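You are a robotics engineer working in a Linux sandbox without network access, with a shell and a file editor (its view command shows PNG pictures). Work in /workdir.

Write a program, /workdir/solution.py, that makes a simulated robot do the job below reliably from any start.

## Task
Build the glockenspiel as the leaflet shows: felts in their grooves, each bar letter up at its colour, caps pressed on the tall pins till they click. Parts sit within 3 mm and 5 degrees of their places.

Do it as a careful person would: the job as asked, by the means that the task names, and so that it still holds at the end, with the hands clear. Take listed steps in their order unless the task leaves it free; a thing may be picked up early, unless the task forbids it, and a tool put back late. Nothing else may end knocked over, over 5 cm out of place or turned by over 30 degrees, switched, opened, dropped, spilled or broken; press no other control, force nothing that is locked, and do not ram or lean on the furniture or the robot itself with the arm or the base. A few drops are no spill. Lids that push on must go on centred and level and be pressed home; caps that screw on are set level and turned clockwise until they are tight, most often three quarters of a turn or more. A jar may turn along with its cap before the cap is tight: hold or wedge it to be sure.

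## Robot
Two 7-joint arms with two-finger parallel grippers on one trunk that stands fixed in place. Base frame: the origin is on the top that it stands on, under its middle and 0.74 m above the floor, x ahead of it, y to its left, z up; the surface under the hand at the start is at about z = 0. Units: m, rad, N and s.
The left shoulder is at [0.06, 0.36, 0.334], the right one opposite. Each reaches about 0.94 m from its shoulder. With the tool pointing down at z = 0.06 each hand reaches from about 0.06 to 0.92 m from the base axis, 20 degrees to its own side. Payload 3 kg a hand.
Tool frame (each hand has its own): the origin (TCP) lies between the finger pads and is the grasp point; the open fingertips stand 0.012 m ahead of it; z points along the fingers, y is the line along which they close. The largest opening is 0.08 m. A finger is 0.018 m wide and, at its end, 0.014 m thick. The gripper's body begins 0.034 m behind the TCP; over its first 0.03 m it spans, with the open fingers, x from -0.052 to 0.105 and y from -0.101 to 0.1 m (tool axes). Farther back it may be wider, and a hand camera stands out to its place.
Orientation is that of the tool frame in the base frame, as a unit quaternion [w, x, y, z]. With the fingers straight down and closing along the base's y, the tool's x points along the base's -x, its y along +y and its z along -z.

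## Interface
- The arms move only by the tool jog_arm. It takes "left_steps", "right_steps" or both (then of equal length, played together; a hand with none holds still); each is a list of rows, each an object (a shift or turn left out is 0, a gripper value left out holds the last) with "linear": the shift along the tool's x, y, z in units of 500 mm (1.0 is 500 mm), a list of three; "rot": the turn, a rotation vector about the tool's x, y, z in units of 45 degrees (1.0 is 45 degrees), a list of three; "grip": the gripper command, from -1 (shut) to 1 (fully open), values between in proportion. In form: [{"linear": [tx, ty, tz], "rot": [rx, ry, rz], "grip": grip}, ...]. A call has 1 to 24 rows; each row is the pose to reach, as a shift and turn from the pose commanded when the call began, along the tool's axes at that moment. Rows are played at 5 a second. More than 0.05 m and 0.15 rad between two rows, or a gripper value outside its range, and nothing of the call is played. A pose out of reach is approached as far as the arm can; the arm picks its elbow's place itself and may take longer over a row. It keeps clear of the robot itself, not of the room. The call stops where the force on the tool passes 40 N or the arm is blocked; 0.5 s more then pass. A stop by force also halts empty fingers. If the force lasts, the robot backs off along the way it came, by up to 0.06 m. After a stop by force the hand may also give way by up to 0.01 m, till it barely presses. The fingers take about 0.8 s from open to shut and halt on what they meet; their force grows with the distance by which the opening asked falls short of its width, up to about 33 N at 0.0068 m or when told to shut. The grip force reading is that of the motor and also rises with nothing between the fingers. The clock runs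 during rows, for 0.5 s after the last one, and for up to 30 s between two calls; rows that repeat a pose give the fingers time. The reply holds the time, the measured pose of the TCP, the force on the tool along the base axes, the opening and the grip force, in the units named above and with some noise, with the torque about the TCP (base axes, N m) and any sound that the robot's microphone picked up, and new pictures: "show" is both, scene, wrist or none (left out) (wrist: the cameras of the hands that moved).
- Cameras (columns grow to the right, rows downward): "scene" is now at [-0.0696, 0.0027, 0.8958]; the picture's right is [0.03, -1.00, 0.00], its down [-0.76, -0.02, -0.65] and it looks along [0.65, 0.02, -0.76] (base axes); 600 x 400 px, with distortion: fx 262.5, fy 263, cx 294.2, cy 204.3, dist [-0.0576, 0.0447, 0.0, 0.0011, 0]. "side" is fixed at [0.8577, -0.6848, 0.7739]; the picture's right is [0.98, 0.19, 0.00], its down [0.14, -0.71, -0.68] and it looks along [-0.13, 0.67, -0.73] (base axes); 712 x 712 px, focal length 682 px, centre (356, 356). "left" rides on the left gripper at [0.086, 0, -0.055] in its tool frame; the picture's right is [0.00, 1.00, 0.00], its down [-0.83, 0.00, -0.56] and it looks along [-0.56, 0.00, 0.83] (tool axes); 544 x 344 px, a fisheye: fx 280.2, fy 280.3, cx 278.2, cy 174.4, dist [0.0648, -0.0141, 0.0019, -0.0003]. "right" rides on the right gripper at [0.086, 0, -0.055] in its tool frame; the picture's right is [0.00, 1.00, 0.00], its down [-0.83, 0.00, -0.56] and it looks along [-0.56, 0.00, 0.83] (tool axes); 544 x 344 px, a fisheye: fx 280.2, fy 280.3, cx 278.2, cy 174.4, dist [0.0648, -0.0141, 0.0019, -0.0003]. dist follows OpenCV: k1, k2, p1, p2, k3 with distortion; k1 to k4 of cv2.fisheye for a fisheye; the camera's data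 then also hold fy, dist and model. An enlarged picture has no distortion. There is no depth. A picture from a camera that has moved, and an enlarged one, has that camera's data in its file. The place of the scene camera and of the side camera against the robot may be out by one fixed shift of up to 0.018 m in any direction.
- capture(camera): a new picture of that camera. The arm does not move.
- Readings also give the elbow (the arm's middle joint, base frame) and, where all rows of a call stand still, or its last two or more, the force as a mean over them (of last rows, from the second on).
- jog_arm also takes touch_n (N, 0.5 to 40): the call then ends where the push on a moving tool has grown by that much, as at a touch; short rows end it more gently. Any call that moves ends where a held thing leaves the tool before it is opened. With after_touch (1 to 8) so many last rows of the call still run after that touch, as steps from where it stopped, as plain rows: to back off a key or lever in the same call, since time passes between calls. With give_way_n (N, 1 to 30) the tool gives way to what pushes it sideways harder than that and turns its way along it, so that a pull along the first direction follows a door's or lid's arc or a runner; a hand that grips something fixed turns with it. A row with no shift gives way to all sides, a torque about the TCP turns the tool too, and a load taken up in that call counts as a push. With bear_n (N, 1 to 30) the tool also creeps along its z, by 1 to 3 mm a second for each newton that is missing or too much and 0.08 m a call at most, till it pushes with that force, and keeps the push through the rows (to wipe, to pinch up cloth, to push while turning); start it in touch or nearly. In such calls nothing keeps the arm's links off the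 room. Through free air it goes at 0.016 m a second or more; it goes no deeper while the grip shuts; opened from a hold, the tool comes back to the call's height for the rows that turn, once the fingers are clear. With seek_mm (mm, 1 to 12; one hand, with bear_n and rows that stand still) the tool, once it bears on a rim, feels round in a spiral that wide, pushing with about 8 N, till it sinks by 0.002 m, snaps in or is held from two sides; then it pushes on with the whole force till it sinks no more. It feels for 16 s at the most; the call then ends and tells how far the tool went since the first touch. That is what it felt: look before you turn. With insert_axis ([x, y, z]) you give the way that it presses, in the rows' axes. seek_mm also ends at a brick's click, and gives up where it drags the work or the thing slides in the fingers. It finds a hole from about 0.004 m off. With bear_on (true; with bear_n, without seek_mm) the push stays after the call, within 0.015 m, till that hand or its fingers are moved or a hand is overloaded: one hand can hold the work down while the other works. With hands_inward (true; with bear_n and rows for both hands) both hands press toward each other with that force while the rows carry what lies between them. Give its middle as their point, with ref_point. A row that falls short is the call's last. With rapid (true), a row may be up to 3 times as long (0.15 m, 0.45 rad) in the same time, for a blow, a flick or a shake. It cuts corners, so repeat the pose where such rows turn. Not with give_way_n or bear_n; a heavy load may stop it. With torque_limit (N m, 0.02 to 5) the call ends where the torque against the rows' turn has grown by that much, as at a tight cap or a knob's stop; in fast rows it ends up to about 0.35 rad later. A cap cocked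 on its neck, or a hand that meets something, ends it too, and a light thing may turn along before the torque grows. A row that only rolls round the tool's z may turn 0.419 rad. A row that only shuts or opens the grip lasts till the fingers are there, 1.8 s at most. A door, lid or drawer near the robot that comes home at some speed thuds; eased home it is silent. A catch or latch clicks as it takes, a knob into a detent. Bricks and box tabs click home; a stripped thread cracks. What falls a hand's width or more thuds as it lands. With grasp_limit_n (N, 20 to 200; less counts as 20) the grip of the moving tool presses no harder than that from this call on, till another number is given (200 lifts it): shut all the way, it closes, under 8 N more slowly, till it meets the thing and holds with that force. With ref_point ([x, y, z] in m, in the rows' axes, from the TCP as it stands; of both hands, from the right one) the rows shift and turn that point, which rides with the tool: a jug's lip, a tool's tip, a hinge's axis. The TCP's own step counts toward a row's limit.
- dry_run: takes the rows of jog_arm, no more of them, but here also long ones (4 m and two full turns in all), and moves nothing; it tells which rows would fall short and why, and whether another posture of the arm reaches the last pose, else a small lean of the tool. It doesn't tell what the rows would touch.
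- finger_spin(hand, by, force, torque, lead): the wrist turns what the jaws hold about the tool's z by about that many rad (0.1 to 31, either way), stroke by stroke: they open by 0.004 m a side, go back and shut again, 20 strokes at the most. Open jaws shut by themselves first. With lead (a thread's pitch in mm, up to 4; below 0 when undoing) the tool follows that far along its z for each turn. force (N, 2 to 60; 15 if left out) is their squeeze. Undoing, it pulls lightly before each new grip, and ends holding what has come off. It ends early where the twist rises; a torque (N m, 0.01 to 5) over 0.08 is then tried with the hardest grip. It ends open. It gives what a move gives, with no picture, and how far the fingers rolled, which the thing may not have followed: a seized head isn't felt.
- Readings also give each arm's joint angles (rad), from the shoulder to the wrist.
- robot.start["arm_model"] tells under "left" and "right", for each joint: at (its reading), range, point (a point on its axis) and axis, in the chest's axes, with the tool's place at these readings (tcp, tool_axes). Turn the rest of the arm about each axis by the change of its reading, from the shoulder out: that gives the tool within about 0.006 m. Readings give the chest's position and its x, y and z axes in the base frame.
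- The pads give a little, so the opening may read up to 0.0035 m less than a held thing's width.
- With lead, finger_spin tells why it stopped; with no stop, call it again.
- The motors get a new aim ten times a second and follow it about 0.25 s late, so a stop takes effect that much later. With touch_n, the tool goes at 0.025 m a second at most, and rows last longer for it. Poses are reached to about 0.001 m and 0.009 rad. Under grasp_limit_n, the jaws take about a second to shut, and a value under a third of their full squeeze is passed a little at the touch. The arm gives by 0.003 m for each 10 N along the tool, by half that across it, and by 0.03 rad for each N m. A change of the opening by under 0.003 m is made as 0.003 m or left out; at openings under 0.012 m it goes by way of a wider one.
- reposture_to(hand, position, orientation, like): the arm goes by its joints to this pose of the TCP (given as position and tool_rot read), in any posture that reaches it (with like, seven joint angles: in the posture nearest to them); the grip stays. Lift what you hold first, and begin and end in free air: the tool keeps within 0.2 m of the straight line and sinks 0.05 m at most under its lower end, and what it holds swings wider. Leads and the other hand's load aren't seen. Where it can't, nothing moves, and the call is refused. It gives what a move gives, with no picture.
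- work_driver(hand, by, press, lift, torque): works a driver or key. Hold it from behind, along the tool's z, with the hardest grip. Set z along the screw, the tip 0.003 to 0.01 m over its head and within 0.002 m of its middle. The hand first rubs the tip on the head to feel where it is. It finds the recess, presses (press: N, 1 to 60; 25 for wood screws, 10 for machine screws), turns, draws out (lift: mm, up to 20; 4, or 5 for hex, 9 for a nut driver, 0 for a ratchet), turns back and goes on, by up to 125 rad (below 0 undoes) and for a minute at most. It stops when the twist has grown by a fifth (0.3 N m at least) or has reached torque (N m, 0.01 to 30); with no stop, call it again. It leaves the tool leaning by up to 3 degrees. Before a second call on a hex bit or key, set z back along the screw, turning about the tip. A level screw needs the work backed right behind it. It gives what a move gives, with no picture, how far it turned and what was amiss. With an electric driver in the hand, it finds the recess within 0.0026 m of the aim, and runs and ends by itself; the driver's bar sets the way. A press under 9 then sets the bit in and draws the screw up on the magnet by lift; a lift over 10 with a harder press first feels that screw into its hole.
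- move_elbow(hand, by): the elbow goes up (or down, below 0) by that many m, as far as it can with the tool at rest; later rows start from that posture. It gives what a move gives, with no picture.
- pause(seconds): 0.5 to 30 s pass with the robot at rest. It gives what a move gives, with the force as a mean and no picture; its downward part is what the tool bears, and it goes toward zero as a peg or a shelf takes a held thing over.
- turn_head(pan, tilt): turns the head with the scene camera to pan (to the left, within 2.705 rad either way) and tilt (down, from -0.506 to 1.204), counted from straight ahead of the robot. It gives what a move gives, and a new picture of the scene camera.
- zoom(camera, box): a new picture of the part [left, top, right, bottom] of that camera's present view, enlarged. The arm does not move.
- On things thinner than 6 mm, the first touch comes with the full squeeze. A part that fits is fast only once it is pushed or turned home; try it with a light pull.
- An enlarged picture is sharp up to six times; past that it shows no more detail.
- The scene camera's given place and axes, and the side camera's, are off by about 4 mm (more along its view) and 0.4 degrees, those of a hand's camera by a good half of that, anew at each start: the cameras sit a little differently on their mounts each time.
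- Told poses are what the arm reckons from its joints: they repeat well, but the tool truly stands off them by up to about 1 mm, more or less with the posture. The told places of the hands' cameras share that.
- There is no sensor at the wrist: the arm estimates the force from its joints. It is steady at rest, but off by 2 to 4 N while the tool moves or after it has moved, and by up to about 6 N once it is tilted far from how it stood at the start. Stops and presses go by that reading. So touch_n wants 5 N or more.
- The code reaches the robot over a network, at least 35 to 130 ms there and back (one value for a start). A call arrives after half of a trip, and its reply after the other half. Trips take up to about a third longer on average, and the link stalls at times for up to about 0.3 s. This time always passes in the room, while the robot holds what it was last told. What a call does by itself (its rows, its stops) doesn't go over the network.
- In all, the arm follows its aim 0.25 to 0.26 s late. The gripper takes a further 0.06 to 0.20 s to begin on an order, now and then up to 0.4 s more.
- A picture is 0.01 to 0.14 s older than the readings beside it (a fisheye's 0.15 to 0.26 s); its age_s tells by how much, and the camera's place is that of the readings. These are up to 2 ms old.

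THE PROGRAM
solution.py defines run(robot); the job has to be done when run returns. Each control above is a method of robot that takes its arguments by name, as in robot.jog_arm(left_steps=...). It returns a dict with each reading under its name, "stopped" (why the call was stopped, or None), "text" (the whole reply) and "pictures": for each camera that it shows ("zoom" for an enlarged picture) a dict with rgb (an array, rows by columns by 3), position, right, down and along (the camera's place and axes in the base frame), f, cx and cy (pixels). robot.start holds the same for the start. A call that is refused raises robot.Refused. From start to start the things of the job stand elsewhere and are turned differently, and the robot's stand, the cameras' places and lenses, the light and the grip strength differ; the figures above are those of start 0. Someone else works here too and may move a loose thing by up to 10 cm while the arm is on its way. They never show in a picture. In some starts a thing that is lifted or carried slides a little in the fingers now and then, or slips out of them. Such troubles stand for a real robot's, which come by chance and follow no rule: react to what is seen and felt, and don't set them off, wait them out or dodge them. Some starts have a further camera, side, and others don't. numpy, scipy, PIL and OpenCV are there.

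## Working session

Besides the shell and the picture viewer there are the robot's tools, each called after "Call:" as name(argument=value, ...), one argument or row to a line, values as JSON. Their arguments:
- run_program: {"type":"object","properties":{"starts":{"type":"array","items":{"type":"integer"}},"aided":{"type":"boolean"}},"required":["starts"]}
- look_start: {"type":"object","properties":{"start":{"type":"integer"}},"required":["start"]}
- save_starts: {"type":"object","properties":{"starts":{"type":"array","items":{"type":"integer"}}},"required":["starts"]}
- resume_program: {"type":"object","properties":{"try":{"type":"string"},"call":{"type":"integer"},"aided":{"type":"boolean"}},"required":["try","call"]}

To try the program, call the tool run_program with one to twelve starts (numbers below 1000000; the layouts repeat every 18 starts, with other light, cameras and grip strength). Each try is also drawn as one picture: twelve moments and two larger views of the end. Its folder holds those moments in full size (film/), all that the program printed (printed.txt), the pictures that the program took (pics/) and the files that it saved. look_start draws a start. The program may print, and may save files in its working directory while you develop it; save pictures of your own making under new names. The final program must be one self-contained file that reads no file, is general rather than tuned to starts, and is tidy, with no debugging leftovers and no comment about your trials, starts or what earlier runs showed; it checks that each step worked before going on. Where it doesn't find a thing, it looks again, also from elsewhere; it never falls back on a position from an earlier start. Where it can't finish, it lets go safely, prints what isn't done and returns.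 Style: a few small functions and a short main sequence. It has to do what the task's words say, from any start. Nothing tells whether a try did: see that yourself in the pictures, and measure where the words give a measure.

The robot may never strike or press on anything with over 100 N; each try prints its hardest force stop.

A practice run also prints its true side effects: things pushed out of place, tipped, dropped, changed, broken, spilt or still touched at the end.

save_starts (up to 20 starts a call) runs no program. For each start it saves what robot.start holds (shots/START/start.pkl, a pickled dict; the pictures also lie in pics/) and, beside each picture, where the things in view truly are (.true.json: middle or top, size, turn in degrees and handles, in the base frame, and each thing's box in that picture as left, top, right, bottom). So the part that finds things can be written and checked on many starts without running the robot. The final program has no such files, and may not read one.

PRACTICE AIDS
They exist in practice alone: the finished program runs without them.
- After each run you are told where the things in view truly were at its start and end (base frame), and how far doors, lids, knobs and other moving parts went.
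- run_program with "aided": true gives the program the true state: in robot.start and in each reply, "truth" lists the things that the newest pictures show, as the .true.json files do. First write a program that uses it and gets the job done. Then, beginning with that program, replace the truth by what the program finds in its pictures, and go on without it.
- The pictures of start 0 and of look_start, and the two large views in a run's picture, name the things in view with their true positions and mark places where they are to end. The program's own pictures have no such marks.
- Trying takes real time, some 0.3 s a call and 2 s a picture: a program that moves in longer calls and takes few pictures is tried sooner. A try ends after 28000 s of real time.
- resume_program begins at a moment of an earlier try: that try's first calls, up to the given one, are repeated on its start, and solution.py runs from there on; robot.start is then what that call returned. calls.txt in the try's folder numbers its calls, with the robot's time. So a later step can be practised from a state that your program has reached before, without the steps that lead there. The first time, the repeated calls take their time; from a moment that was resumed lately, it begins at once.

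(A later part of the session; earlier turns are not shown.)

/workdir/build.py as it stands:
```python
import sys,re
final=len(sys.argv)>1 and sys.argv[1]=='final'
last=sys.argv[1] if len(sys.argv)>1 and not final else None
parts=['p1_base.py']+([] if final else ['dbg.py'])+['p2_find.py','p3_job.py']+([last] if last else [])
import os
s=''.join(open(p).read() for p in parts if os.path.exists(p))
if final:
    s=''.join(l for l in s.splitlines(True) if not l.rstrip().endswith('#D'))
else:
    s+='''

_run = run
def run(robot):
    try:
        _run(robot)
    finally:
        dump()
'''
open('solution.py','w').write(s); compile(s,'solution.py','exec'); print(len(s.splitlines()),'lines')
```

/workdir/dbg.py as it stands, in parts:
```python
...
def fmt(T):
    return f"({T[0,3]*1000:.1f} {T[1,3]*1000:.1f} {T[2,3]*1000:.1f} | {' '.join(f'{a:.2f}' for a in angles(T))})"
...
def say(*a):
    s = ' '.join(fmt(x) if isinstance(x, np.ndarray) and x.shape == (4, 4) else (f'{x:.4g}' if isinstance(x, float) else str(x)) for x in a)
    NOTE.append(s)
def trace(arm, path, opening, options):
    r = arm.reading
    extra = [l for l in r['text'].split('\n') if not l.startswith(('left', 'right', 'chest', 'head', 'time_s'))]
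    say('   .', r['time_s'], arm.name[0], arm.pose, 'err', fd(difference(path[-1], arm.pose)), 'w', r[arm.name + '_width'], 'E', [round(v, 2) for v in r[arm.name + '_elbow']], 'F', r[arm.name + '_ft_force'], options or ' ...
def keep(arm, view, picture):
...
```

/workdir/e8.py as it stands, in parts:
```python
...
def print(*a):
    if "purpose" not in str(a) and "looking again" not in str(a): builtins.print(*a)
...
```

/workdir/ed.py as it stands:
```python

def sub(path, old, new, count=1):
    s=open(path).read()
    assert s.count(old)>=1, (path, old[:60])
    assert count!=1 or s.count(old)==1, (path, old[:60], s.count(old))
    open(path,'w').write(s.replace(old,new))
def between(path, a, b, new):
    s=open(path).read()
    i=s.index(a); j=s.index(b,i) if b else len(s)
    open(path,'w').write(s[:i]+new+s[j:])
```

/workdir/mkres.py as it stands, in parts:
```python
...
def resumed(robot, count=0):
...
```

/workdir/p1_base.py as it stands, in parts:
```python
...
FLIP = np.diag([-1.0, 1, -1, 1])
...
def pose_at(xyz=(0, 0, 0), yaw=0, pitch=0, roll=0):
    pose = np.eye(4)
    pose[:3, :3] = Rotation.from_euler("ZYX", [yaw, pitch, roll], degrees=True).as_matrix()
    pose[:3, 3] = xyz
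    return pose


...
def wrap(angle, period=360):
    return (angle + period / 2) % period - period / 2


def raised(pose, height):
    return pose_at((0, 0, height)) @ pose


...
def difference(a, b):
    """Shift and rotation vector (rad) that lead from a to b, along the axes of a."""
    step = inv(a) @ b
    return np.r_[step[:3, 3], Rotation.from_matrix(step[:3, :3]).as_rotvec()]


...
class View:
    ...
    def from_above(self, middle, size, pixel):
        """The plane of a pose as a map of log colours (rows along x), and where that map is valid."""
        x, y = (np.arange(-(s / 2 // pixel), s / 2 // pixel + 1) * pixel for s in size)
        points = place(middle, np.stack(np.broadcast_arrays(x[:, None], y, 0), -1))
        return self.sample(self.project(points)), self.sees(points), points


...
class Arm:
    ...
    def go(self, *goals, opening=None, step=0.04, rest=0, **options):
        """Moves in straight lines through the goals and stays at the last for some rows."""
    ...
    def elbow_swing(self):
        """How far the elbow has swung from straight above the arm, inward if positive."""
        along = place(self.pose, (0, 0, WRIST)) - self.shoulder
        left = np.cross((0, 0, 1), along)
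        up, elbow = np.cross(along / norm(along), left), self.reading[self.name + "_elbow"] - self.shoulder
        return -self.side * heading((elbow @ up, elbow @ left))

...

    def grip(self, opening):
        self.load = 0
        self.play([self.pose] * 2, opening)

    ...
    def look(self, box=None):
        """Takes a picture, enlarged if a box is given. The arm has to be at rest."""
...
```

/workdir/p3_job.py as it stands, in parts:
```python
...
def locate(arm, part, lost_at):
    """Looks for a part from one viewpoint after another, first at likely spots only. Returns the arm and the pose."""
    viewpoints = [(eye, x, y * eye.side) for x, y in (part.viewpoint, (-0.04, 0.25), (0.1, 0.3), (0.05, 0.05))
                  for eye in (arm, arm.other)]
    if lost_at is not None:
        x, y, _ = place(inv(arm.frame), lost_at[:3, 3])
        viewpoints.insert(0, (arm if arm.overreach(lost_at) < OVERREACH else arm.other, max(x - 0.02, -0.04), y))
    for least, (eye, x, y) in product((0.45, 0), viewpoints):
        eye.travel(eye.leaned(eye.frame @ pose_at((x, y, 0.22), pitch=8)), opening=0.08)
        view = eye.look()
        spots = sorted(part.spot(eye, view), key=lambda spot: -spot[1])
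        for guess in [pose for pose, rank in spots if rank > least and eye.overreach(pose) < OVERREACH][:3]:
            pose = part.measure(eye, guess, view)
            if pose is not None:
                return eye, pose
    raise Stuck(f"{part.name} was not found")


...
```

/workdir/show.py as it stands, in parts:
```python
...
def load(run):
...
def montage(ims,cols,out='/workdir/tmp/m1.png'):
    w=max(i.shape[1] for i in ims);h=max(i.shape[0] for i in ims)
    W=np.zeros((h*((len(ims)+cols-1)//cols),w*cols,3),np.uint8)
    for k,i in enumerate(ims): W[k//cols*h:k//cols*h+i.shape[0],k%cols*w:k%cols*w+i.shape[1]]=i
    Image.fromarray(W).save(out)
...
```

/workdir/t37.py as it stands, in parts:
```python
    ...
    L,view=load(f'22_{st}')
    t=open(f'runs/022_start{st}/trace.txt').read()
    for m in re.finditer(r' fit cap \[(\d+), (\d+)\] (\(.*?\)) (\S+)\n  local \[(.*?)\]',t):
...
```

View /workdir/tmp/m1.png

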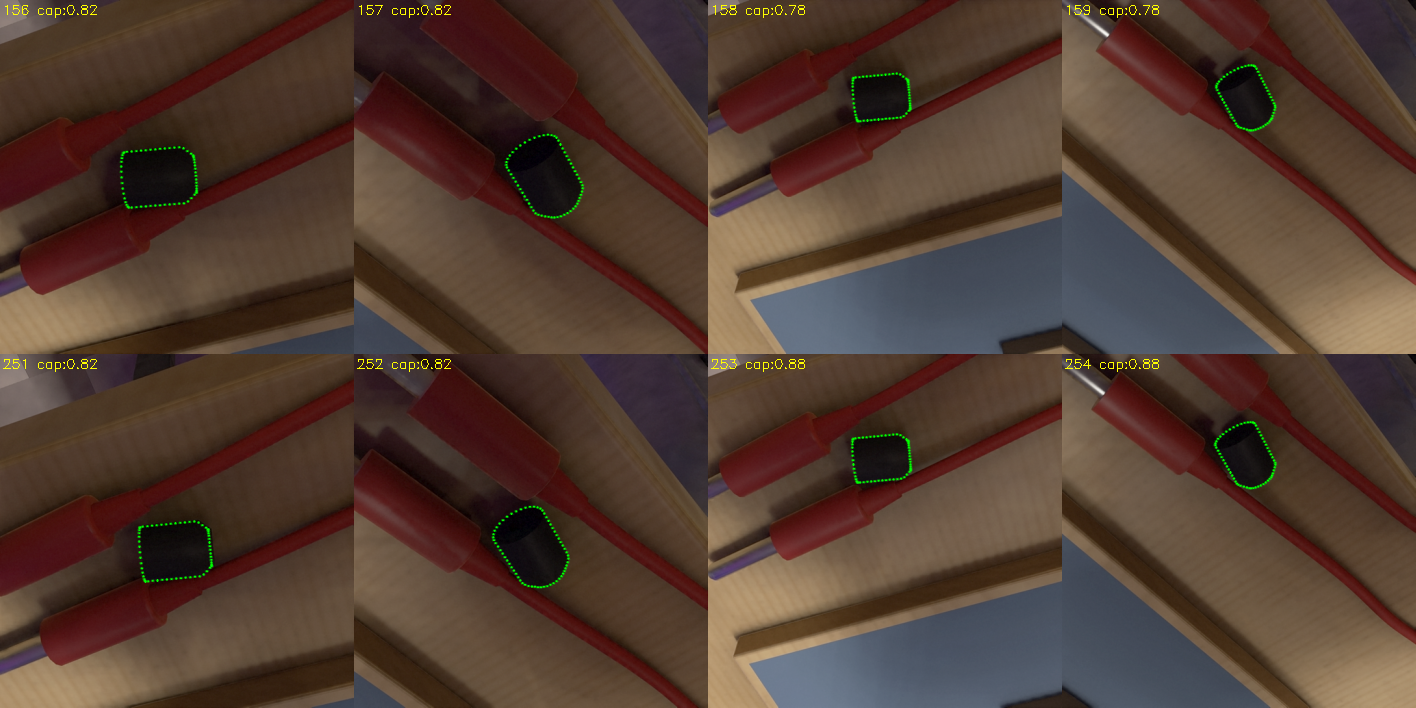

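```bash
cd /workdir && cat > t40.py <<'E'
exec(open('show.py').read().split("if __"+"name__")[0])
import re
ims=[]
for d in sorted(glob.glob('runs/02[01]_*')):
    r,st=re.match(r'runs/0(\d+)_start(\d+)',d).groups()
    L,view=load(f'{r}_{st}')
    t=open(d+'/trace.txt').read()
    row=[]
    for name in ('the cap of high C','the cap of F'):
        n=int(re.search(r'view (\d+)',t[t.index('===== '+name):])[1]); v=view(n)
        s=1 if L[n]['arm']=='left' else -1
        log,seen,_=v.from_above(v.frame@pose_at((0.08,s*0.4,-0.034)),(0.32,0.2),0.002)
        row.append((255*(np.clip(np.exp(log)-6,0,255)/255)**0.7).astype(np.uint8)*seen[...,None])
    im=np.ascontiguousarray(np.hstack(row[::-1])); cv2.putText(im,f'{st}/{int(st)%18}',(2,14),0,0.45,(255,255,0),1); ims.append(im)
    far=[(m[1],m[2]) for m in re.finditer(r'\) (\S+)\n  local \[(.*?)\]',t) if abs(float(m[2].split()[1]))>400 and float(m[1])>0.55]
    if far: print(st,int(st)%18,[' '.join(f[1].split()[:2]) for f in far])
montage(ims,6)
E
python3 t40.py
```

```text
54 0 ['181.8 416.5', '113. -410.2']Traceback (most recent call last):
  File "/workdir/t40.py", line 10, in <module>
    n=int(re.search(r'view (\d+)',t[t.index('===== '+name):])[1]); v=view(n)
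                                    ~~~~~~~^^^^^^^^^^^^^^^
ValueError: substring not found
```

View /workdir/tmp/m1.png

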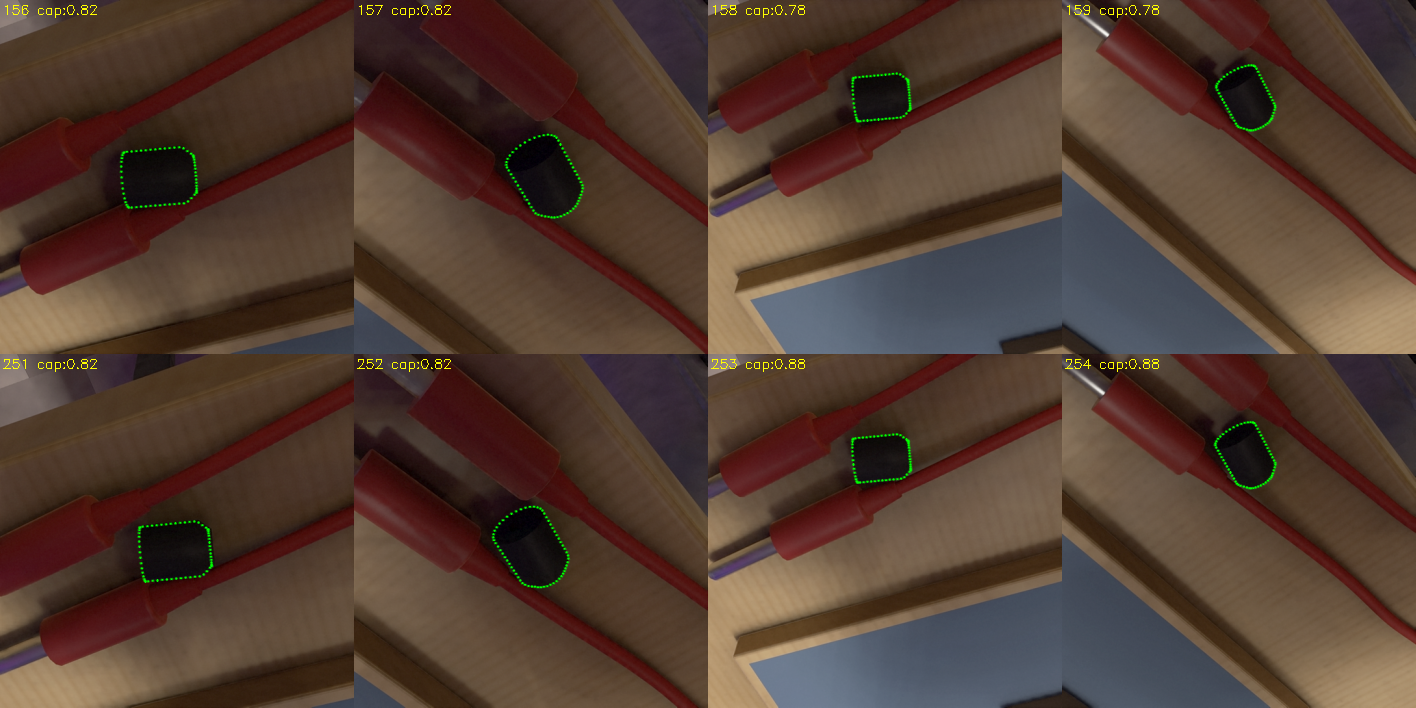

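```bash
cd /workdir && sed -i "s/^    row=\[\]/    row=[]\n    if '===== the cap of F' not in t: continue/" t40.py && python3 t40.py
```

```text
54 0 ['181.8 416.5', '113. -410.2']
61 7 ['138.8 -412.9']
62 8 ['128.4 -417.1']
63 9 ['222.4 -411.1']
64 10 ['146.9 410.6']
65 11 ['107.5 408.4', '130.5 -458.2', '130.7 -458.7', '130.5 -458.2', '130.3 -458.4']
66 12 ['162.4 413.6']
67 13 ['201.2 416.8']
69 15 ['190. 410.7']
70 16 ['88. 417.5', '167.1 -415.']
55 1 ['199.2 -418.3', '198.8 -418.2', '92.2 -417.2']
56 2 ['184. 407.5']
57 3 ['213.7 422.7', '191.8 -424.2']
71 17 ['149.4 -417.9']
72 0 ['182.6 416.2', '112.5 -410.1']
75 3 ['213.8 422.2', '191.5 -424.7']
79 7 ['138.9 -412.9']
82 10 ['147. 410.8']
83 11 ['106.9 408.1', '130.6 -458.4', '130.7 -458.4', '130.8 -458.4', '130.6 -458.1']
```

View /workdir/tmp/m1.png

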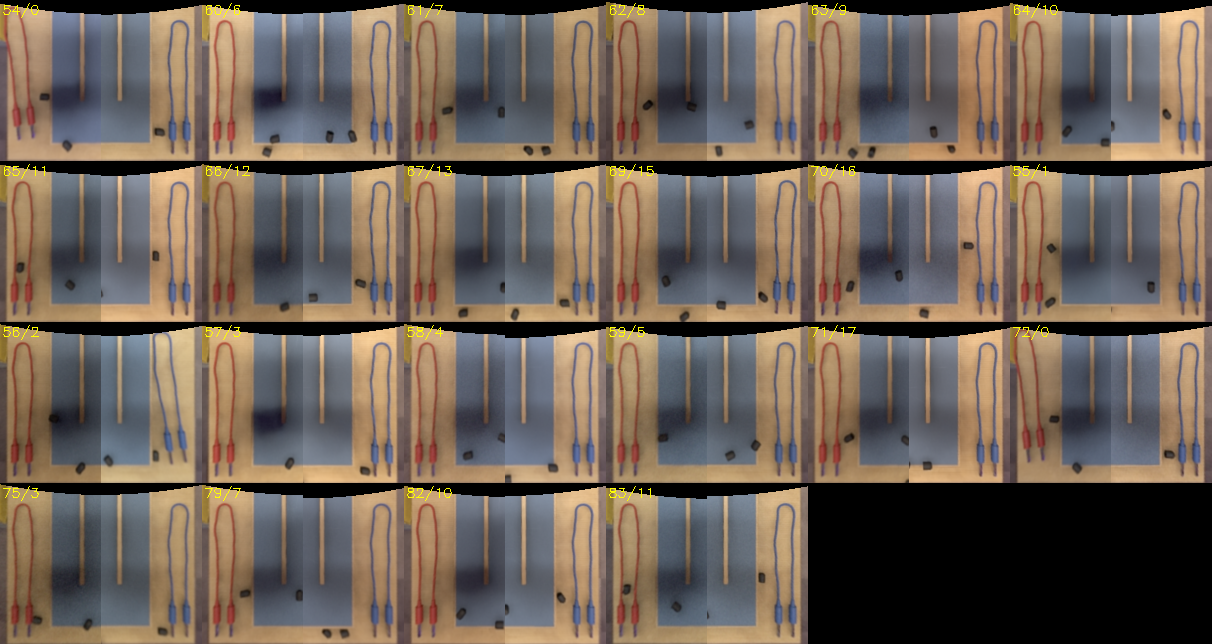

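```bash
cd /workdir && ls -d runs/*start{14,32,50,68,11,29,47,65,83} 2>/dev/null; for r in $(ls -d runs/*start{14,32,50,65,83} 2>/dev/null); do x=$(echo $r | sed 's/runs.0*\([0-9]*\)_start/\1_/'); echo "== $x"; [ -f $r/trace.txt ] && python3 tr.py $x | grep -v "pinpoint\|^  axis" | grep -A3 "local \[ *1[0-4][0-9].* -45" | grep -v "^--" | cut -c1-170 | head -16; done; python3 - <<'E'
import json,glob
for s in (11,14):
    d=json.load(open(glob.glob(f'shots/{s}/**/*scene.true.json',recursive=True)[0]))
    things=d if isinstance(d,list) else d.get('things',d)
    for t in things:
        if 'cap' in t['name'] or 'lead' in t['name'] or 'frame' in t['name']: print(s,{k:v for k,v in t.items() if k!='box'})
E
```

```text
runs/009_start14
runs/010_start14
runs/016_start32
runs/017_start50
runs/018_start50
runs/019_start14
runs/019_start50
runs/020_start65
runs/021_start68
runs/021_start83
runs/022_start65
runs/022_start68
== 9_14
  local [ 125.4 -459.   -32.1] axis -39 -1 next 0.44
 fit cap [77, 78] (634.6 83.6 63.9 | 3.13 89.41 -3.13) 0.31
  local [39.8 74.3 26.1] axis 6 0.01 next 0.26
 fit cap [79, 80] (637.2 86.3 64.6 | -179.92 89.98 -0.08) 0.30
  local [ 127.  -459.4  -32.4] axis -97 -0.01 next 0.41
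 fit cap [152, 153] (588.5 83.3 56.7 | -0.01 89.79 0.01) 0.23
  local [-6.3 74.1 18.9] axis 0 0 next 0.21
 fit cap [154, 155] (636.5 127.6 62.5 | -91.19 89.72 1.19) 0.23
== 10_14
  local [ 124.2 -456.2  -31.6]
  plan (6.91, '(719.8 -445.5 13.0 | -73.91 0.00 0.00)', (120, 0, np.float64(0.4), 160))
   . 964.5 r (719.6 -445.6 25.9 | -74.15 0.14 0.18) e[0.01 -0.19 12.90] w 0.0291 F [0.3, 2.2, 2.8] {'touch_n': 7} !! / stopped in row 4: TOUCH
MISSED the fingers met something on the way down
  local [ 124.4 -457.   -31.3]
  plan (12.4, '(720.0 -446.4 13.0 | -74.07 0.00 0.00)', (120, 0, np.float64(0.1), 270))
   . 987 r (720.5 -446.4 26.0 | -73.99 -0.05 0.32) e[0.12 0.46 12.93] w 0.0289 F [-0.2, 3.1, 2.8] {'touch_n': 7} !! / stopped in row 5: TOUCH
MISSED the fingers met something on the way down
  local [ 124.5 -457.3  -31.2]
  plan (11.75, '(720.0 -446.6 13.0 | 1.22 0.00 0.00)', (195, 0, np.float64(0.0), 605))
   . 1007 r (720.0 -446.5 22.7 | 1.03 -0.00 0.23) e[-0.07 0.05 9.63] w 0.0246 F [-0.8, -0.6, 2.0] {'touch_n': 7} !! / stopped in row 5: TOUCH
MISSED the fingers met something on the way down
  local [ 124.6 -458.2  -31.1]
  plan (11.5, '(718.8 -453.3 13.2 | 76.55 0.00 0.00)', (270, -0.006, 0, 547))
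   . 1024 r (719.4 -454.0 25.9 | 76.35 0.00 0.00) e[-0.49 -0.80 12.69] w 0.0238 F [-0.7, 1.7, 2.7] {'touch_n': 7} !! / stopped in row 4: TOUCH
MISSED the fingers met something on the way down
== 16_32
== 17_50
  local [ 124.3 -456.3  -31.2]
  plan (13.56, '(719.6 -446.9 13.3 | 15.90 0.00 0.00)', (210, 0, 0, 614))
   . 781.4 r (719.6 -446.8 23.5 | 15.98 -0.24 0.08) e[0.10 0.09 10.21] w 0.0279 E [0.35, -0.33, 0.48] F [0.4, 1.2, 0.3] {'touch_n': 7} !! stopped in row 5: TOUCH
MISSED the fingers met something on their way
  local [ 124.4 -456.   -31.4]
  plan (14.34, '(719.7 -446.6 13.2 | 15.45 0.00 0.00)', (210, 0, np.float64(0.2), 649))
   . 885.9 r (720.9 -446.7 23.7 | 15.63 -0.02 0.11) e[1.07 -0.33 10.47] w 0.0279 E [0.34, -0.39, 0.49] F [-1.8, 1.3, 0.1] {'touch_n': 7} !! stopped in row 5: TOUCH
MISSED the fingers met something on their way
  local [ 124.3 -456.1  -31.2]
  plan (14.17, '(719.6 -446.7 13.2 | 16.28 0.00 0.00)', (210, 0, np.float64(0.0), 650))
   . 1004 r (720.1 -447.6 23.4 | 16.10 -0.21 -0.15) e[0.28 -1.02 10.15] w 0.0279 E [0.34, -0.42, 0.49] F [0.5, 0.0, -1.0] {'touch_n': 7} !! stopped in row 5: TOUCH
MISSED the fingers met something on their way
  local [ 124.4 -456.4  -31.1]
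  plan (13.7, '(719.7 -447.0 13.3 | 16.16 0.00 0.00)', (210, 0, 0, 622))
   . 1113 r (720.3 -446.8 23.4 | 16.33 0.02 -0.11) e[0.67 0.02 10.13] w 0.0279 E [0.33, -0.45, 0.49] F [1.4, 3.0, -0.1] {'touch_n': 7} !! stopped in row 5: TOUCH
MISSED the fingers met something on their way
== 18_50
  local [ 124.2 -456.1  -31.2]
   . 44.6 r (715.8 -445.9 23.2 | -14.48 -0.13 -0.10) e[0.97 -0.21 10.20] w 0.021 E [0.34, -0.38, 0.5] F [-1.6, 1.1, 0.1] {'touch_n': 7} !! stopped in row 5: TOUCH
 fit cap [10, 11] (719.8 -451.6 7.0 | 150.98 87.86 -15.98) 0.76
  local [ 124.2 -461.   -31.2]
  local [ 126.2 -457.4  -31.8]
   . 110.7 r (717.4 -447.3 21.3 | 3.67 0.00 -0.11) e[0.42 -0.24 8.76] w 0.021 E [0.34, -0.39, 0.49] F [0.3, 0.0, -1.3] {'touch_n': 7} !! stopped in row 5: TOUCH

== 19_14
  local [ 125.  -455.6  -31.4]
 fit cap [8, 9] (719.9 -445.6 6.8 | -24.69 89.47 169.75) 0.67
  local [ 124.8 -456.   -31.3]
  plan (12.56, '(719.9 -445.6 12.9 | 15.55 0.00 0.00)', (210, 0, np.float64(0.1), 551))
   . 53 r (719.7 -446.0 23.4 | 15.40 0.05 -0.34) e[-0.30 -0.34 10.54] w 0.0281 E [0.34, -0.4, 0.49] F [0.2, 0.5, 3.1] {'touch_n': 7} !! stopped in row 5: TOUCH
 fit cap [10, 11] (720.0 -444.8 6.8 | -133.35 89.95 50.57) 0.54
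  local [ 125.  -455.3  -31.2]
 fit cap [12, 13] (720.0 -445.5 6.8 | -11.05 88.56 -174.93) 0.69
  local [ 124.9 -455.9  -31.3]
 fit cap [14, 15] (672.6 -447.9 6.7 | -96.21 89.42 -173.79) 0.84
  local [  77.6 -458.4  -31.4]
  plan (6.45, '(672.6 -447.9 12.9 | 2.58 0.00 0.00)', (285, 0, np.float64(0.2), 258))
== 19_50
  local [ 123.8 -456.5  -30.4]
  plan (13.02, '(720.2 -447.0 14.0 | 17.14 0.00 0.00)', (210, 0, 0, 581))
   . 42.6 r (720.5 -447.0 23.4 | 17.25 -0.23 -0.03) e[0.33 -0.08 9.38] w 0.0279 E [0.34, -0.4, 0.49] F [-1.7, -1.2, 0.8] {'touch_n': 7} !! stopped in row 5: TOUCH
 fit cap [8, 9] (719.6 -446.8 7.2 | -29.55 89.62 164.55) 0.76
  local [ 123.2 -456.4  -31.1]
 fit cap [10, 11] (678.0 -447.6 7.2 | 145.87 89.23 -10.87) 0.84
  local [  81.6 -457.1  -31.1]
  plan (7.57, '(672.0 -446.8 13.2 | 171.73 0.00 0.00)', (15, 0.006, 0, 215))
== 20_65
  local [ 130.5 -458.2  -31.4]
  plan (11.39, '(725.0 -398.3 13.1 | 82.09 0.00 0.00)', (90, 0, np.float64(0.2), 614))
   . 897.5 r (725.5 -399.4 20.8 | 82.13 -0.04 -0.65) e[-1.11 -0.64 7.79] w 0.0239 E [0.35, -0.33, 0.49] F [2.0, 1.9, 2.7] {'touch_n': 7} !! stopped in row 6: TOUCH
MISSED the fingers met something on their way
  local [ 130.7 -458.7  -31. ]
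  plan (12.53, '(725.2 -398.7 13.2 | 81.94 0.00 0.00)', (90, 0, 0, 697))
   . 1005 r (725.7 -399.1 20.0 | 81.97 -0.03 -0.48) e[-0.35 -0.59 6.75] w 0.0239 E [0.34, -0.41, 0.49] F [0.8, 1.3, 3.6] {'touch_n': 7} !! stopped in row 6: TOUCH
MISSED the fingers met something on their way
  local [ 130.5 -458.2  -31.6]
  plan (12.15, '(725.0 -398.2 13.1 | 82.30 0.00 0.00)', (90, 0, np.float64(0.4), 651))
   . 1110 r (725.2 -398.1 19.3 | 82.13 -0.02 -0.32) e[0.21 -0.13 6.29] w 0.0236 E [0.34, -0.41, 0.49] F [0.6, 1.3, 4.7] {'touch_n': 7} !! stopped in row 6: TOUCH
MISSED the fingers met something on their way
  local [ 130.3 -458.4  -31.6]
  plan (12.36, '(724.8 -398.5 13.1 | 82.09 0.00 0.00)', (90, 0, np.float64(0.4), 665))
   . 1215 r (725.9 -398.0 18.9 | 81.97 -0.06 -0.81) e[0.56 -1.00 5.82] w 0.0239 E [0.34, -0.44, 0.48] F [0.2, 0.9, 4.2] {'touch_n': 7} !! stopped in row 6: TOUCH
   . 1224 r (595.3 -230.6 31.4 | 149.98 -0.08 0.14) e[-1.09 -0.12 5.26] w 0.0143 E [0.31, -0.41, 0.54] F [-0.1, 1.3, 0.9] {'touch_n': 6} !! stopped in row 8: TOUCH
== 21_83
  local [ 130.6 -458.4  -31.1]
  plan (9.95, '(726.3 -397.4 13.4 | 82.53 0.00 0.00)', (90, 0, 0, 542))
   . 958.9 r (727.0 -397.6 21.0 | 82.46 0.16 -0.01) e[-0.03 -0.72 7.67] w 0.0238 E [0.35, -0.32, 0.48] F [-2.1, -0.7, 1.3] {'touch_n': 7} !! stopped in row 6: TOUCH
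MISSED the fingers met something on their way
  local [ 130.7 -458.4  -31.1]
  plan (12.71, '(726.4 -397.4 13.3 | 82.42 0.00 0.00)', (90, 0, 0, 708))
   . 1067 r (726.9 -397.6 20.6 | 82.46 -0.10 -0.24) e[-0.16 -0.51 7.34] w 0.0241 E [0.35, -0.38, 0.49] F [-1.1, -2.8, 0.2] {'touch_n': 7} !! stopped in row 6: TOUCH
MISSED the fingers met something on their way
  local [ 130.8 -458.4  -31.1]
  plan (12.68, '(726.5 -397.4 13.3 | 82.31 0.00 0.00)', (90, 0, 0, 706))
   . 1168 r (726.9 -397.1 19.7 | 82.46 0.24 -0.10) e[0.37 -0.41 6.30] w 0.0238 E [0.34, -0.41, 0.49] F [-1.6, -2.5, 3.0] {'touch_n': 7} !! stopped in row 6: TOUCH
MISSED the fingers met something on their way
  local [ 130.6 -458.1  -31.5]
  plan (12.66, '(726.3 -397.1 13.2 | 82.44 0.00 0.00)', (90, 0, np.float64(0.3), 684))
   . 1291 r (726.6 -397.8 19.1 | 82.46 0.30 -0.34) e[-0.66 -0.37 5.87] w 0.0238 E [0.34, -0.43, 0.48] F [-2.5, -1.2, 1.5] {'touch_n': 7} !! stopped in row 6: TOUCH
   . 1299 r (596.0 -229.3 31.2 | 149.98 -0.08 0.14) e[-0.48 -0.04 4.93] w 0.0142 E [0.31, -0.4, 0.54] F [-0.8, -1.8, -0.3] {'touch_n': 6} !! stopped in row 8: TOUCH
== 22_65
  local [ 131.7 -457.6  -31.5]
  plan (12.57, '(725.3 -398.1 13.5 | 82.00 0.00 0.00)', (90, 0, np.float64(0.3), 684))
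   . 868.2 r (725.1 -398.4 20.4 | 82.13 0.30 -0.35) e[-0.35 0.17 6.91] w 0.0238 E [0.35, -0.32, 0.48] F [0.8, 2.4, 3.6] {'touch_n': 7} !! stopped in row 6: TOUCH
MISSED the fingers met something on their way
  local [ 131.6 -458.   -31.1]
 fit cap [131, 132] (686.0 -392.0 7.0 | 176.18 88.82 -176.18) 0.86
  local [  92.4 -451.6  -31.7]
  plan (9.1, '(685.2 -398.0 13.5 | 82.37 0.00 0.00)', (90, -0.006, np.float64(0.5), 370))
11 {'name': 'pin cap', 'centre': [0.727, -0.162, 0.019], 'size': [0.014, 0.014, 0.017], 'yaw': 174.0, 'tilt': 90, 'foot_top_z': [0.012, 0.026]}
11 {'name': 'pin cap', 'centre': [0.729, -0.204, 0.019], 'size': [0.014, 0.014, 0.017], 'yaw': 97.0, 'tilt': 90, 'foot_top_z': [0.012, 0.026]}
11 {'name': 'pin cap', 'centre': [0.757, -0.298, 0.019], 'size': [0.014, 0.014, 0.017], 'yaw': 72.0, 'tilt': 90, 'foot_top_z': [0.012, 0.026]}
11 {'name': 'pin cap', 'centre': [0.726, -0.398, 0.007], 'size': [0.014, 0.014, 0.017], 'yaw': -98.0, 'tilt': 90, 'foot_top_z': [-0.001, 0.015]}
11 {'name': 'pin cap', 'centre': [0.822, 0.285, 0.007], 'size': [0.014, 0.014, 0.017], 'yaw': -53.0, 'tilt': 88, 'foot_top_z': [-0.003, 0.017]}
11 {'name': 'pin cap', 'centre': [0.808, 0.307, 0.009], 'size': [0.014, 0.014, 0.017], 'yaw': -24.0, 'tilt': 0, 'foot_top_z': [0.0, 0.017]}
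14 {'name': 'pin cap', 'centre': [0.779, -0.193, 0.019], 'size': [0.014, 0.014, 0.017], 'yaw': 144.0, 'tilt': 90, 'foot_top_z': [0.012, 0.026]}
14 {'name': 'pin cap', 'centre': [0.73, -0.276, 0.019], 'size': [0.014, 0.014, 0.017], 'yaw': -121.0, 'tilt': 90, 'foot_top_z': [0.012, 0.026]}
14 {'name': 'pin cap', 'centre': [0.784, -0.31, 0.019], 'size': [0.014, 0.014, 0.017], 'yaw': -179.0, 'tilt': 90, 'foot_top_z': [0.012, 0.026]}
14 {'name': 'pin cap', 'centre': [0.719, -0.446, 0.007], 'size': [0.014, 0.014, 0.017], 'yaw': -103.0, 'tilt': 90, 'foot_top_z': [-0.001, 0.015]}
14 {'name': 'pin cap', 'centre': [0.758, 0.21, 0.021], 'size': [0.014, 0.014, 0.017], 'yaw': -90.0, 'tilt': 0, 'foot_top_z': [0.012, 0.029]}
14 {'name': 'pin cap', 'centre': [0.808, 0.245, 0.007], 'size': [0.014, 0.014, 0.017], 'yaw': 14.0, 'tilt': 88, 'foot_top_z': [-0.003, 0.017]}
```

```bash
cd /workdir && grep -n -B8 -A9 "fit cap \[156, 157\]" runs/022_start68/trace.txt | grep -v "pinpoint\|  axis" | cut -c1-330; echo; grep -A8 "fit cap \[8, 9\]" runs/019_start50/trace.txt | cut -c1-250; diff <(sed -n '/def shove/,/def in_hand/p' runs/019_start50/solution.py) <(sed -n '/def shove/,/def in_hand/p' p3_job.py)
```

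```text
1962-   view 156 right
1963-   . 1326 r (715.9 -439.9 75.1 | 139.87 0.07 -0.15) err [-0.16 -0.14 0.08 | -0.15 0.07 -0.33] w 0.0398 E [0.33, -0.27, 0.49] F [-0.1, 0.7, -0.7]  
1964-   . 1327 r (716.0 -440.0 75.3 | 139.87 0.07 -0.15) err [0.00 0.00 0.00 | 0.00 0.00 -0.00] w 0.0398 E [0.33, -0.3, 0.51] F [-0.8, 0.1, 0.3] elbow 
1965-   . 1328 r (715.8 -440.1 74.8 | 140.27 0.11 -0.04) err [-0.00 0.00 0.00 | -0.00 0.00 0.00] w 0.0398 E [0.33, -0.31, 0.51] F [-1.3, 0.1, 0.3] elbow 
1966-   . 1329 r (715.9 -440.1 74.8 | 140.27 0.11 -0.04) err [0.00 -0.00 0.00 | -0.00 0.00 0.00] w 0.0398 E [0.33, -0.31, 0.51] F [-1.3, 0.0, 0.4] elbow 
1967-   view 157 right
1970: fit cap [156, 157] (718.3 -446.5 5.9 | 173.75 88.51 6.57) 0.82
1971-  local [ 124.6 -455.6  -31.7]
1972-   . 1332 r (714.8 -439.9 99.5 | 140.27 0.11 -0.04) err [0.74 0.36 -0.03 | -0.00 -0.00 -0.00] w 0.0398 E [0.32, -0.31, 0.52] F [0.8, 1.2, -1.9]  
1973-   . 1333 r (715.0 -440.0 99.4 | 140.27 0.11 -0.04) err [-0.00 0.00 -0.00 | -0.00 0.00 0.00] w 0.0398 E [0.32, -0.31, 0.52] F [0.5, 1.3, -1.6] elbow 
1974-   . 1334 r (715.0 -440.0 99.4 | 140.27 0.11 -0.04) err [-0.00 0.00 -0.00 | -0.00 0.00 0.00] w 0.0398 E [0.32, -0.31, 0.52] F [0.6, 1.4, -1.8] elbow 
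1975-   . 1335 r (715.0 -440.0 99.4 | 140.27 0.11 -0.04) err [-0.00 0.00 -0.00 | -0.00 0.00 0.00] w 0.0398 E [0.32, -0.31, 0.52] F [0.5, 1.4, -1.7] elbow 
1976-   . 1338 r (733.2 -447.3 98.0 | 166.33 28.55 0.79) err [-29.65 -2.59 49.56 | 1.20 -1.46 -0.72] w 0 E [0.32, -0.31, 0.53] F [-3.0, 1.5, 0.6]  
1977-   . 1339 r (733.7 -447.4 89.3 | 166.33 28.55 0.79) err [-33.24 -2.60 54.76 | 1.20 -1.46 -0.72] w 0 E [0.32, -0.31, 0.52] F [-2.1, 0.8, 0.6] {'touch_n': 7} 
1978-   . 1340 r (729.9 -445.5 83.2 | 166.43 28.37 1.20) err [-64.72 -3.61 29.54 | 1.56 -1.64 -0.63] w 0 E [0.32, -0.31, 0.52] F [-2.0, 1.2, 0.4] {'touch_n': 9} 
1979-   . 1341 r (729.9 -445.3 99.4 | 166.43 28.37 1.20) err [0.10 -0.20 -0.09 | 0.00 -0.00 0.00] w 0 E [0.32, -0.31, 0.53] F [-2.4, 0.9, -0.1]  

 fit cap [8, 9] (719.6 -446.8 7.2 | -29.55 89.62 164.55) 0.76
  local [ 123.2 -456.4  -31.1]
   . 54.3 r (719.3 -446.4 99.9 | 140.48 -0.44 -0.21) err [0.70 -0.07 -0.44 | 0.00 0.00 0.00] w 0.0399 E [0.31, -0.46, 0.52] F [1.3, 0.2, -2.4]  
   . 57.9 r (733.1 -450.8 41.4 | 166.05 30.04 0.30) err [-0.15 0.56 -0.29 | 0.22 0.04 0.14] w 0 E [0.34, -0.41, 0.5] F [-0.6, -0.1, 0.9]  
   . 59.5 r (733.1 -450.2 27.3 | 166.05 30.04 0.30) err [-0.48 -0.02 0.56 | 0.22 0.04 0.14] w 0 E [0.34, -0.41, 0.49] F [1.8, -0.3, -0.6] {'touch_n': 7} 
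   . 62.5 r (691.0 -439.8 27.9 | 165.86 30.22 -0.37) err [-1.33 0.15 0.76 | -0.35 0.22 -0.03] w 0 E [0.34, -0.35, 0.5] F [3.9, -2.2, 2.0] {'touch_n': 9} 
   . 63.7 r (690.6 -439.4 98.5 | 165.79 29.98 -0.24) err [1.34 -0.28 -1.34 | 0.16 -0.24 -0.06] w 0 E [0.29, -0.41, 0.56] F [0.8, -0.2, -0.9]  
   . 68.3 r (679.4 -436.9 90.1 | 65.41 0.10 0.06) err [-0.13 0.22 21.64 | 0.06 0.10 -0.16] w 0.0399 E [0.29, -0.42, 0.55] F [-0.1, -0.8, -1.2]  
   . 69.8 r (679.8 -436.9 68.2 | 65.41 0.10 0.06) err [0.03 -0.15 -0.26 | 0.06 0.10 -0.16] w 0.0399 E [0.3, -0.42, 0.54] F [-0.4, 1.5, 0.0]  
```

```bash
cd /workdir && cat mkres.py; awk '$0 ~ /13(2[5-9]|3[0-9])\./' runs/022_start68/calls.txt | cut -c1-120 | head -12; head -3 runs/022_start68/calls.txt; python3 - <<'E'
import pickle
s=pickle.load(open('shots/0/start.pkl','rb'))
for j in s['arm_model']['right'].items(): print(str(j)[:900])
E
```

```text
# usage: mkres.py RUN_START body.py : experiment that resumes with that try's calibration -> solution.py
import sys,pickle,glob,os
r,_,st=sys.argv[1].partition('_')
L=pickle.load(open(glob.glob(f'runs/{int(r):03d}_start{st}/log.pkl')[0],'rb'))
cal={}
for n in ('left','right'):
    ls=[l for l in L if l['arm']==n and l['frame'] is not None]
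    if ls: cal[n]=(ls[-1]['frame'].tolist(),ls[-1]['mount'].tolist())
for n in ('left','right'): cal.setdefault(n,next(iter(cal.values())))
open('tmp/res.py','w').write(f'''

CAL={cal!r}
def resumed(robot, count=0):
    left, right = Arm(robot, "left"), Arm(robot, "right")
    left.other, right.other, left.fitted = right, left, right.fitted
    for a in (left, right):
        a.frame, a.mount = map(np.array, CAL[a.name])
    steps = [(right, Felt(side)) for side in (-1, 1)]
    steps += [(right if note < 4 else left, Bar(note)) for note in range(8)]
    steps += [(right if note < 4 else left, Cap(note)) for note in reversed(range(8))]
    right.fitted += [p for _, p in steps[:count]]
    return left, right, steps[count:]
'''+open(sys.argv[2]).read())
os.system('python3 build.py tmp/res.py')
673 1326.2 s jog_arm
674 1327.3 s move_elbow
675 1328.3 s move_elbow
676 1329.3 s move_elbow
677 1329.4 s zoom
678 1332.3 s jog_arm
679 1333.2 s move_elbow
680 1334.1 s move_elbow
681 1335.0 s move_elbow
682 1337.7 s jog_arm
683 1338.9 s jog_arm
1 2.4 s jog_arm
2 5.5 s jog_arm
3 5.6 s capture
('at', [0.0829, -0.27419, 0.09093, 2.31134, 0.02845, 1.102, 0.15621])
('range', [[-2.86234, 2.86234], [-1.72788, 1.72788], [-2.86234, 2.86234], [0.10472, 3.03687], [-2.86234, 2.86234], [-0.57596, 3.12414], [-3.64774, 2.07694]])
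('point', [[0.06, -0.36, 0.0], [0.06, -0.36, 0.0], [-0.0253, -0.3671, 0.3042], [0.0529, -0.3531, 0.3265], [0.4278, -0.291, 0.2271], [0.4278, -0.291, 0.2271], [0.5149, -0.2771, 0.1203]])
('axis', [[0.0, 0.0, 1.0], [-0.0828, 0.9966, 0.0], [-0.2698, -0.0224, 0.9627], [-0.1696, 0.9852, -0.0246], [0.8817, 0.1405, -0.4505], [-0.157, 0.9876, 0.0008], [0.0014, 0.001, -1.0]])
('slides', [False, False, False, False, False, False, False])
('tcp', [0.515, -0.277, 0.0203])
('tool_axes', [[-1.0, -0.0014, -0.0014], [-0.0014, 1.0, 0.001], [0.0014, 0.001, -1.0]])
```

```bash
cd /workdir && cat > tmp/body.py <<'E'
def rows_to(arm, *poses):
    out=[]
    for pose in poses:
        step = difference(arm.pose @ FLIP, pose @ FLIP)
        out.append({"linear": list(step[:3] / 0.5), "rot": list(step[3:] / (np.pi / 4))})
    return out
def run(robot):
    left, right, steps = resumed(robot, 14)
    arm = right; left.parked = True
    J = lambda: print('  joints', arm.reading['right_joint angles'], 'elbow', arm.reading['right_elbow'], fmt(arm.pose), round(arm.elbow_swing()))
    J()
    r = robot.move_elbow(hand='right', by=0.2); arm.reading = r
    print([l for l in r['text'].split('\n') if not l.startswith(('left', 'right', 'chest', 'head', 'time_s'))]); J()
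    arm.go(raised(arm.pose, 0.025))
    for yaw, pitch in ((166, 30), (-14, -30), (166, 20), (-14, -20)):
        over, goal = pose_at((0.733, -0.45, 0.1), yaw, pitch), pose_at((0.733, -0.45, 0.03), yaw, pitch)
        mid = pose_at((0.733, -0.45, 0.1), (140 + yaw) / 2)
        print(yaw, pitch, robot.dry_run(right_steps=rows_to(arm, mid, over, goal))['text'][:500])
    for yaw, pitch in ((166, 30), (-14, -30), (166, 30)):
        arm.go(pose_at((0.733, -0.45, 0.1), yaw, pitch), rest=2); J()
        arm.go(pose_at((0.733, -0.45, 0.045), yaw, pitch), step=0.012, rest=2); J()
        print([l for l in arm.reading['text'].split('\n') if not l.startswith(('left', 'right', 'chest', 'head', 'time_s'))])
        arm.go(raised(arm.pose, 0.1 - arm.pose[2, 3]))
E
python3 mkres.py 22_68 tmp/body.py
```

```text
1458 lines
```

Call:
resume_program(
  try="022_start68",
  call=677,
)

```text
start 68: the program ran to its end; ended at 1353 s after 17 calls; force stops 0; side effects: none; picture: runs/023_start68/film.png
truly, at the start (base frame, m): felt strip middle [0.722, 0.01, 0.019], turned 90.0 degrees; felt strip middle [0.769, 0.01, 0.019], turned 90.0 degrees; low c chime bar middle [0.63, -0.28, 0.024], turned -180.0 degrees; d chime bar middle [0.52, -0.28, 0.024], turned -180.0 degrees; e chime bar middle [0.685, -0.28, 0.024], turned 180.0 degrees; f chime bar middle [0.575, -0.28, 0.024], turned -180.0 degrees; g chime bar middle [0.63, 0.3, 0.024], turned -180.0 degrees; a chime bar middle [0.52, 0.3, 0.024], turned -180.0 degrees; b chime bar middle [0.685, 0.3, 0.024], turned -180.0 degrees; high c chime bar middle [0.575, 0.3, 0.024], turned -180.0 degrees; pin cap middle [0.779, -0.193, 0.019], turned 144.0 degrees; pin cap middle [0.73, -0.276, 0.019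], turned -121.0 degrees; pin cap middle [0.784, -0.31, 0.019], turned -179.0 degrees; pin cap middle [0.719, -0.446, 0.007], turned -103.0 degrees; pin cap middle [0.758, 0.21, 0.021], turned -90.0 degrees; pin cap middle [0.808, 0.245, 0.007], turned 14.0 degrees
truly, at the end (base frame, m): felt strip middle [0.566, 0.009, 0.045], turned 87.0 degrees; felt strip middle [0.623, 0.009, 0.045], turned 93.0 degrees; low c chime bar middle [0.595, -0.116, 0.055], turned 90.0 degrees; d chime bar middle [0.595, -0.08, 0.055], turned 90.0 degrees; e chime bar middle [0.594, -0.045, 0.055], turned 90.0 degrees; f chime bar middle [0.594, -0.009, 0.055], turned 90.0 degrees; g chime bar middle [0.595, 0.029, 0.055], turned 90.0 degrees; a chime bar middle [0.595, 0.063, 0.055], turned 90.0 degrees; b chime bar middle [0.595, 0.101, 0.055], turned 90.0 degrees; high c chime bar middle [0.595, 0.136, 0.055], turned 90.0 degrees; pin cap middle [0.57, -0.087, 0.066], turned 20.0 degrees; pin cap middle [0.554, 0.028, 0.071], turned -84.0 degrees; pin cap middle [0.577, -0.174, 0.019], turned -179.0 degrees; pin cap middle [0.719, -0.446, 0.007], turned -103.0 degrees; pin cap middle [0.558, 0.1, 0.071], turned -65.0 degrees; pin cap middle [0.556, 0.064, 0.071], turned 62.0 degrees
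  joints [-2.834, -0.763, 2.669, 1.742, 0.476, 0.752, -2.855] elbow [0.33, -0.3144, 0.5121] (716.5 -439.7 75.0 | 140.27 0.11 -0.04) 22
[]
  joints [-2.834, -0.763, 2.669, 1.742, 0.476, 0.752, -2.855] elbow [0.33, -0.3144, 0.5121] (716.5 -439.6 75.0 | 140.27 0.11 -0.04) 22
166 30 right hand would fall short: row 3 (row 3: joint 1, 7 at its end (1 is at the shoulder); short by 0.062 m and 0.017 rad; another posture of the arm reaches the last pose)
-14 -30 every row is in reach
166 20 every row is in reach
-14 -20 every row is in reach
  joints [-2.857, -0.684, 2.817, 1.963, 0.845, 0.047, -3.646] elbow [0.3171, -0.3119, 0.53] (733.9 -448.3 101.5 | 165.65 29.36 0.52) 19
  joints [-2.862, -0.71, 2.826, 1.951, 0.848, 0.037, -3.644] elbow [0.322, -0.3118, 0.5229] (733.9 -447.9 90.5 | 165.79 29.20 1.05) 19
[]
  joints [-2.386, -0.942, 2.265, 1.881, 1.541, 0.401, -0.876] elbow [0.3119, -0.2091, 0.4771] (733.4 -450.9 100.4 | -14.01 -29.90 -0.06) 48
  joints [-2.436, -1.051, 2.337, 1.81, 1.688, 0.375, -0.969] elbow [0.329, -0.209, 0.441] (732.8 -449.0 45.2 | -14.01 -29.90 -0.06) 50
[]
  joints [-2.857, -0.691, 2.822, 1.953, 0.916, 0.033, -3.649] elbow [0.318, -0.3111, 0.528] (734.7 -449.0 101.1 | 161.55 30.18 -1.65) 19
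  joints [-2.857, -0.724, 2.824, 1.936, 0.911, 0.035, -3.646] elbow [0.3241, -0.3101, 0.5189] (735.2 -447.8 86.9 | 162.38 29.52 -0.96) 20
[]
```

```bash
cd /workdir && python3 - <<'E'
import glob,re
for d in sorted(glob.glob('runs/02[012]_*')):
    ls=[l for l in open(d+'/trace.txt') if l.startswith('   .')]
    el=['elbow' in l for l in ls]
    tri=[ls[i] for i in range(2,len(ls)) if el[i] and el[i-1] and el[i-2]]
    print(d[5:],sum(el),len(tri),' '.join(f"{l.split()[1]}{l.split()[2]}" for l in tri[:1]+tri[-1:]),end=' | ')
E
```

```text
020_start54 3 0  | 020_start57 1 0  | 020_start60 4 0  | 020_start61 2 0  | 020_start62 4 0  | 020_start63 3 0  | 020_start64 1 0  | 020_start65 2 0  | 020_start66 4 0  | 020_start67 3 0  | 020_start69 2 0  | 020_start70 0 0  | 021_start55 1 0  | 021_start56 3 0  | 021_start57 2 0  | 021_start58 2 0  | 021_start59 2 0  | 021_start68 4 0  | 021_start71 4 0  | 021_start72 4 0  | 021_start75 3 0  | 021_start79 3 0  | 021_start82 3 0  | 021_start83 6 0  | 022_start55 19 0  | 022_start60 50 3 987.8r 1009r | 022_start64 18 2 1668l 1674l | 022_start65 52 6 1518l 1550l | 022_start68 229 29 1323r 2233r | 022_start71 9 0  | 
```

```bash
cd /workdir && cat > t33.py <<'E'
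from ed import *
sub('p1_base.py','''    def grip(self, opening):''','''    def unwind(self):
        """Turns the shoulder back if it has wound round into its mirrored posture. The hand has to be high up."""
        position, orientation, joints = (self.reading[f"{self.name}_{key}"] for key in ("position", "tool_rot", "joint angles"))
        if abs(joints[0]) > 1.8:
            like = [wrap(joints[0] + np.pi, 2 * np.pi), -joints[1], wrap(joints[2] + np.pi, 2 * np.pi), *joints[3:]]
            say('  unwinding', joints)  #D
            with suppress(self.robot.Refused):
                self.reading = self.robot.reposture_to(hand=self.name, position=position, orientation=orientation, like=like)
                trace(self, [self.pose], None, 'unwind')  #D

    def grip(self, opening):''')
sub('p3_job.py','''        view = eye.look()
        spots''','''        eye.unwind()
        view = eye.look()
        spots''')
sub('dbg.py',''''E', [round(v, 2) for v in r[arm.name + '_elbow']],''',''''E', [round(v, 2) for v in r[arm.name + '_elbow']], 'J', [round(v, 1) for v in r[arm.name + '_joint angles']],''')
E
python3 t33.py; python3 build.py e8.py
```

```text
1475 lines
```

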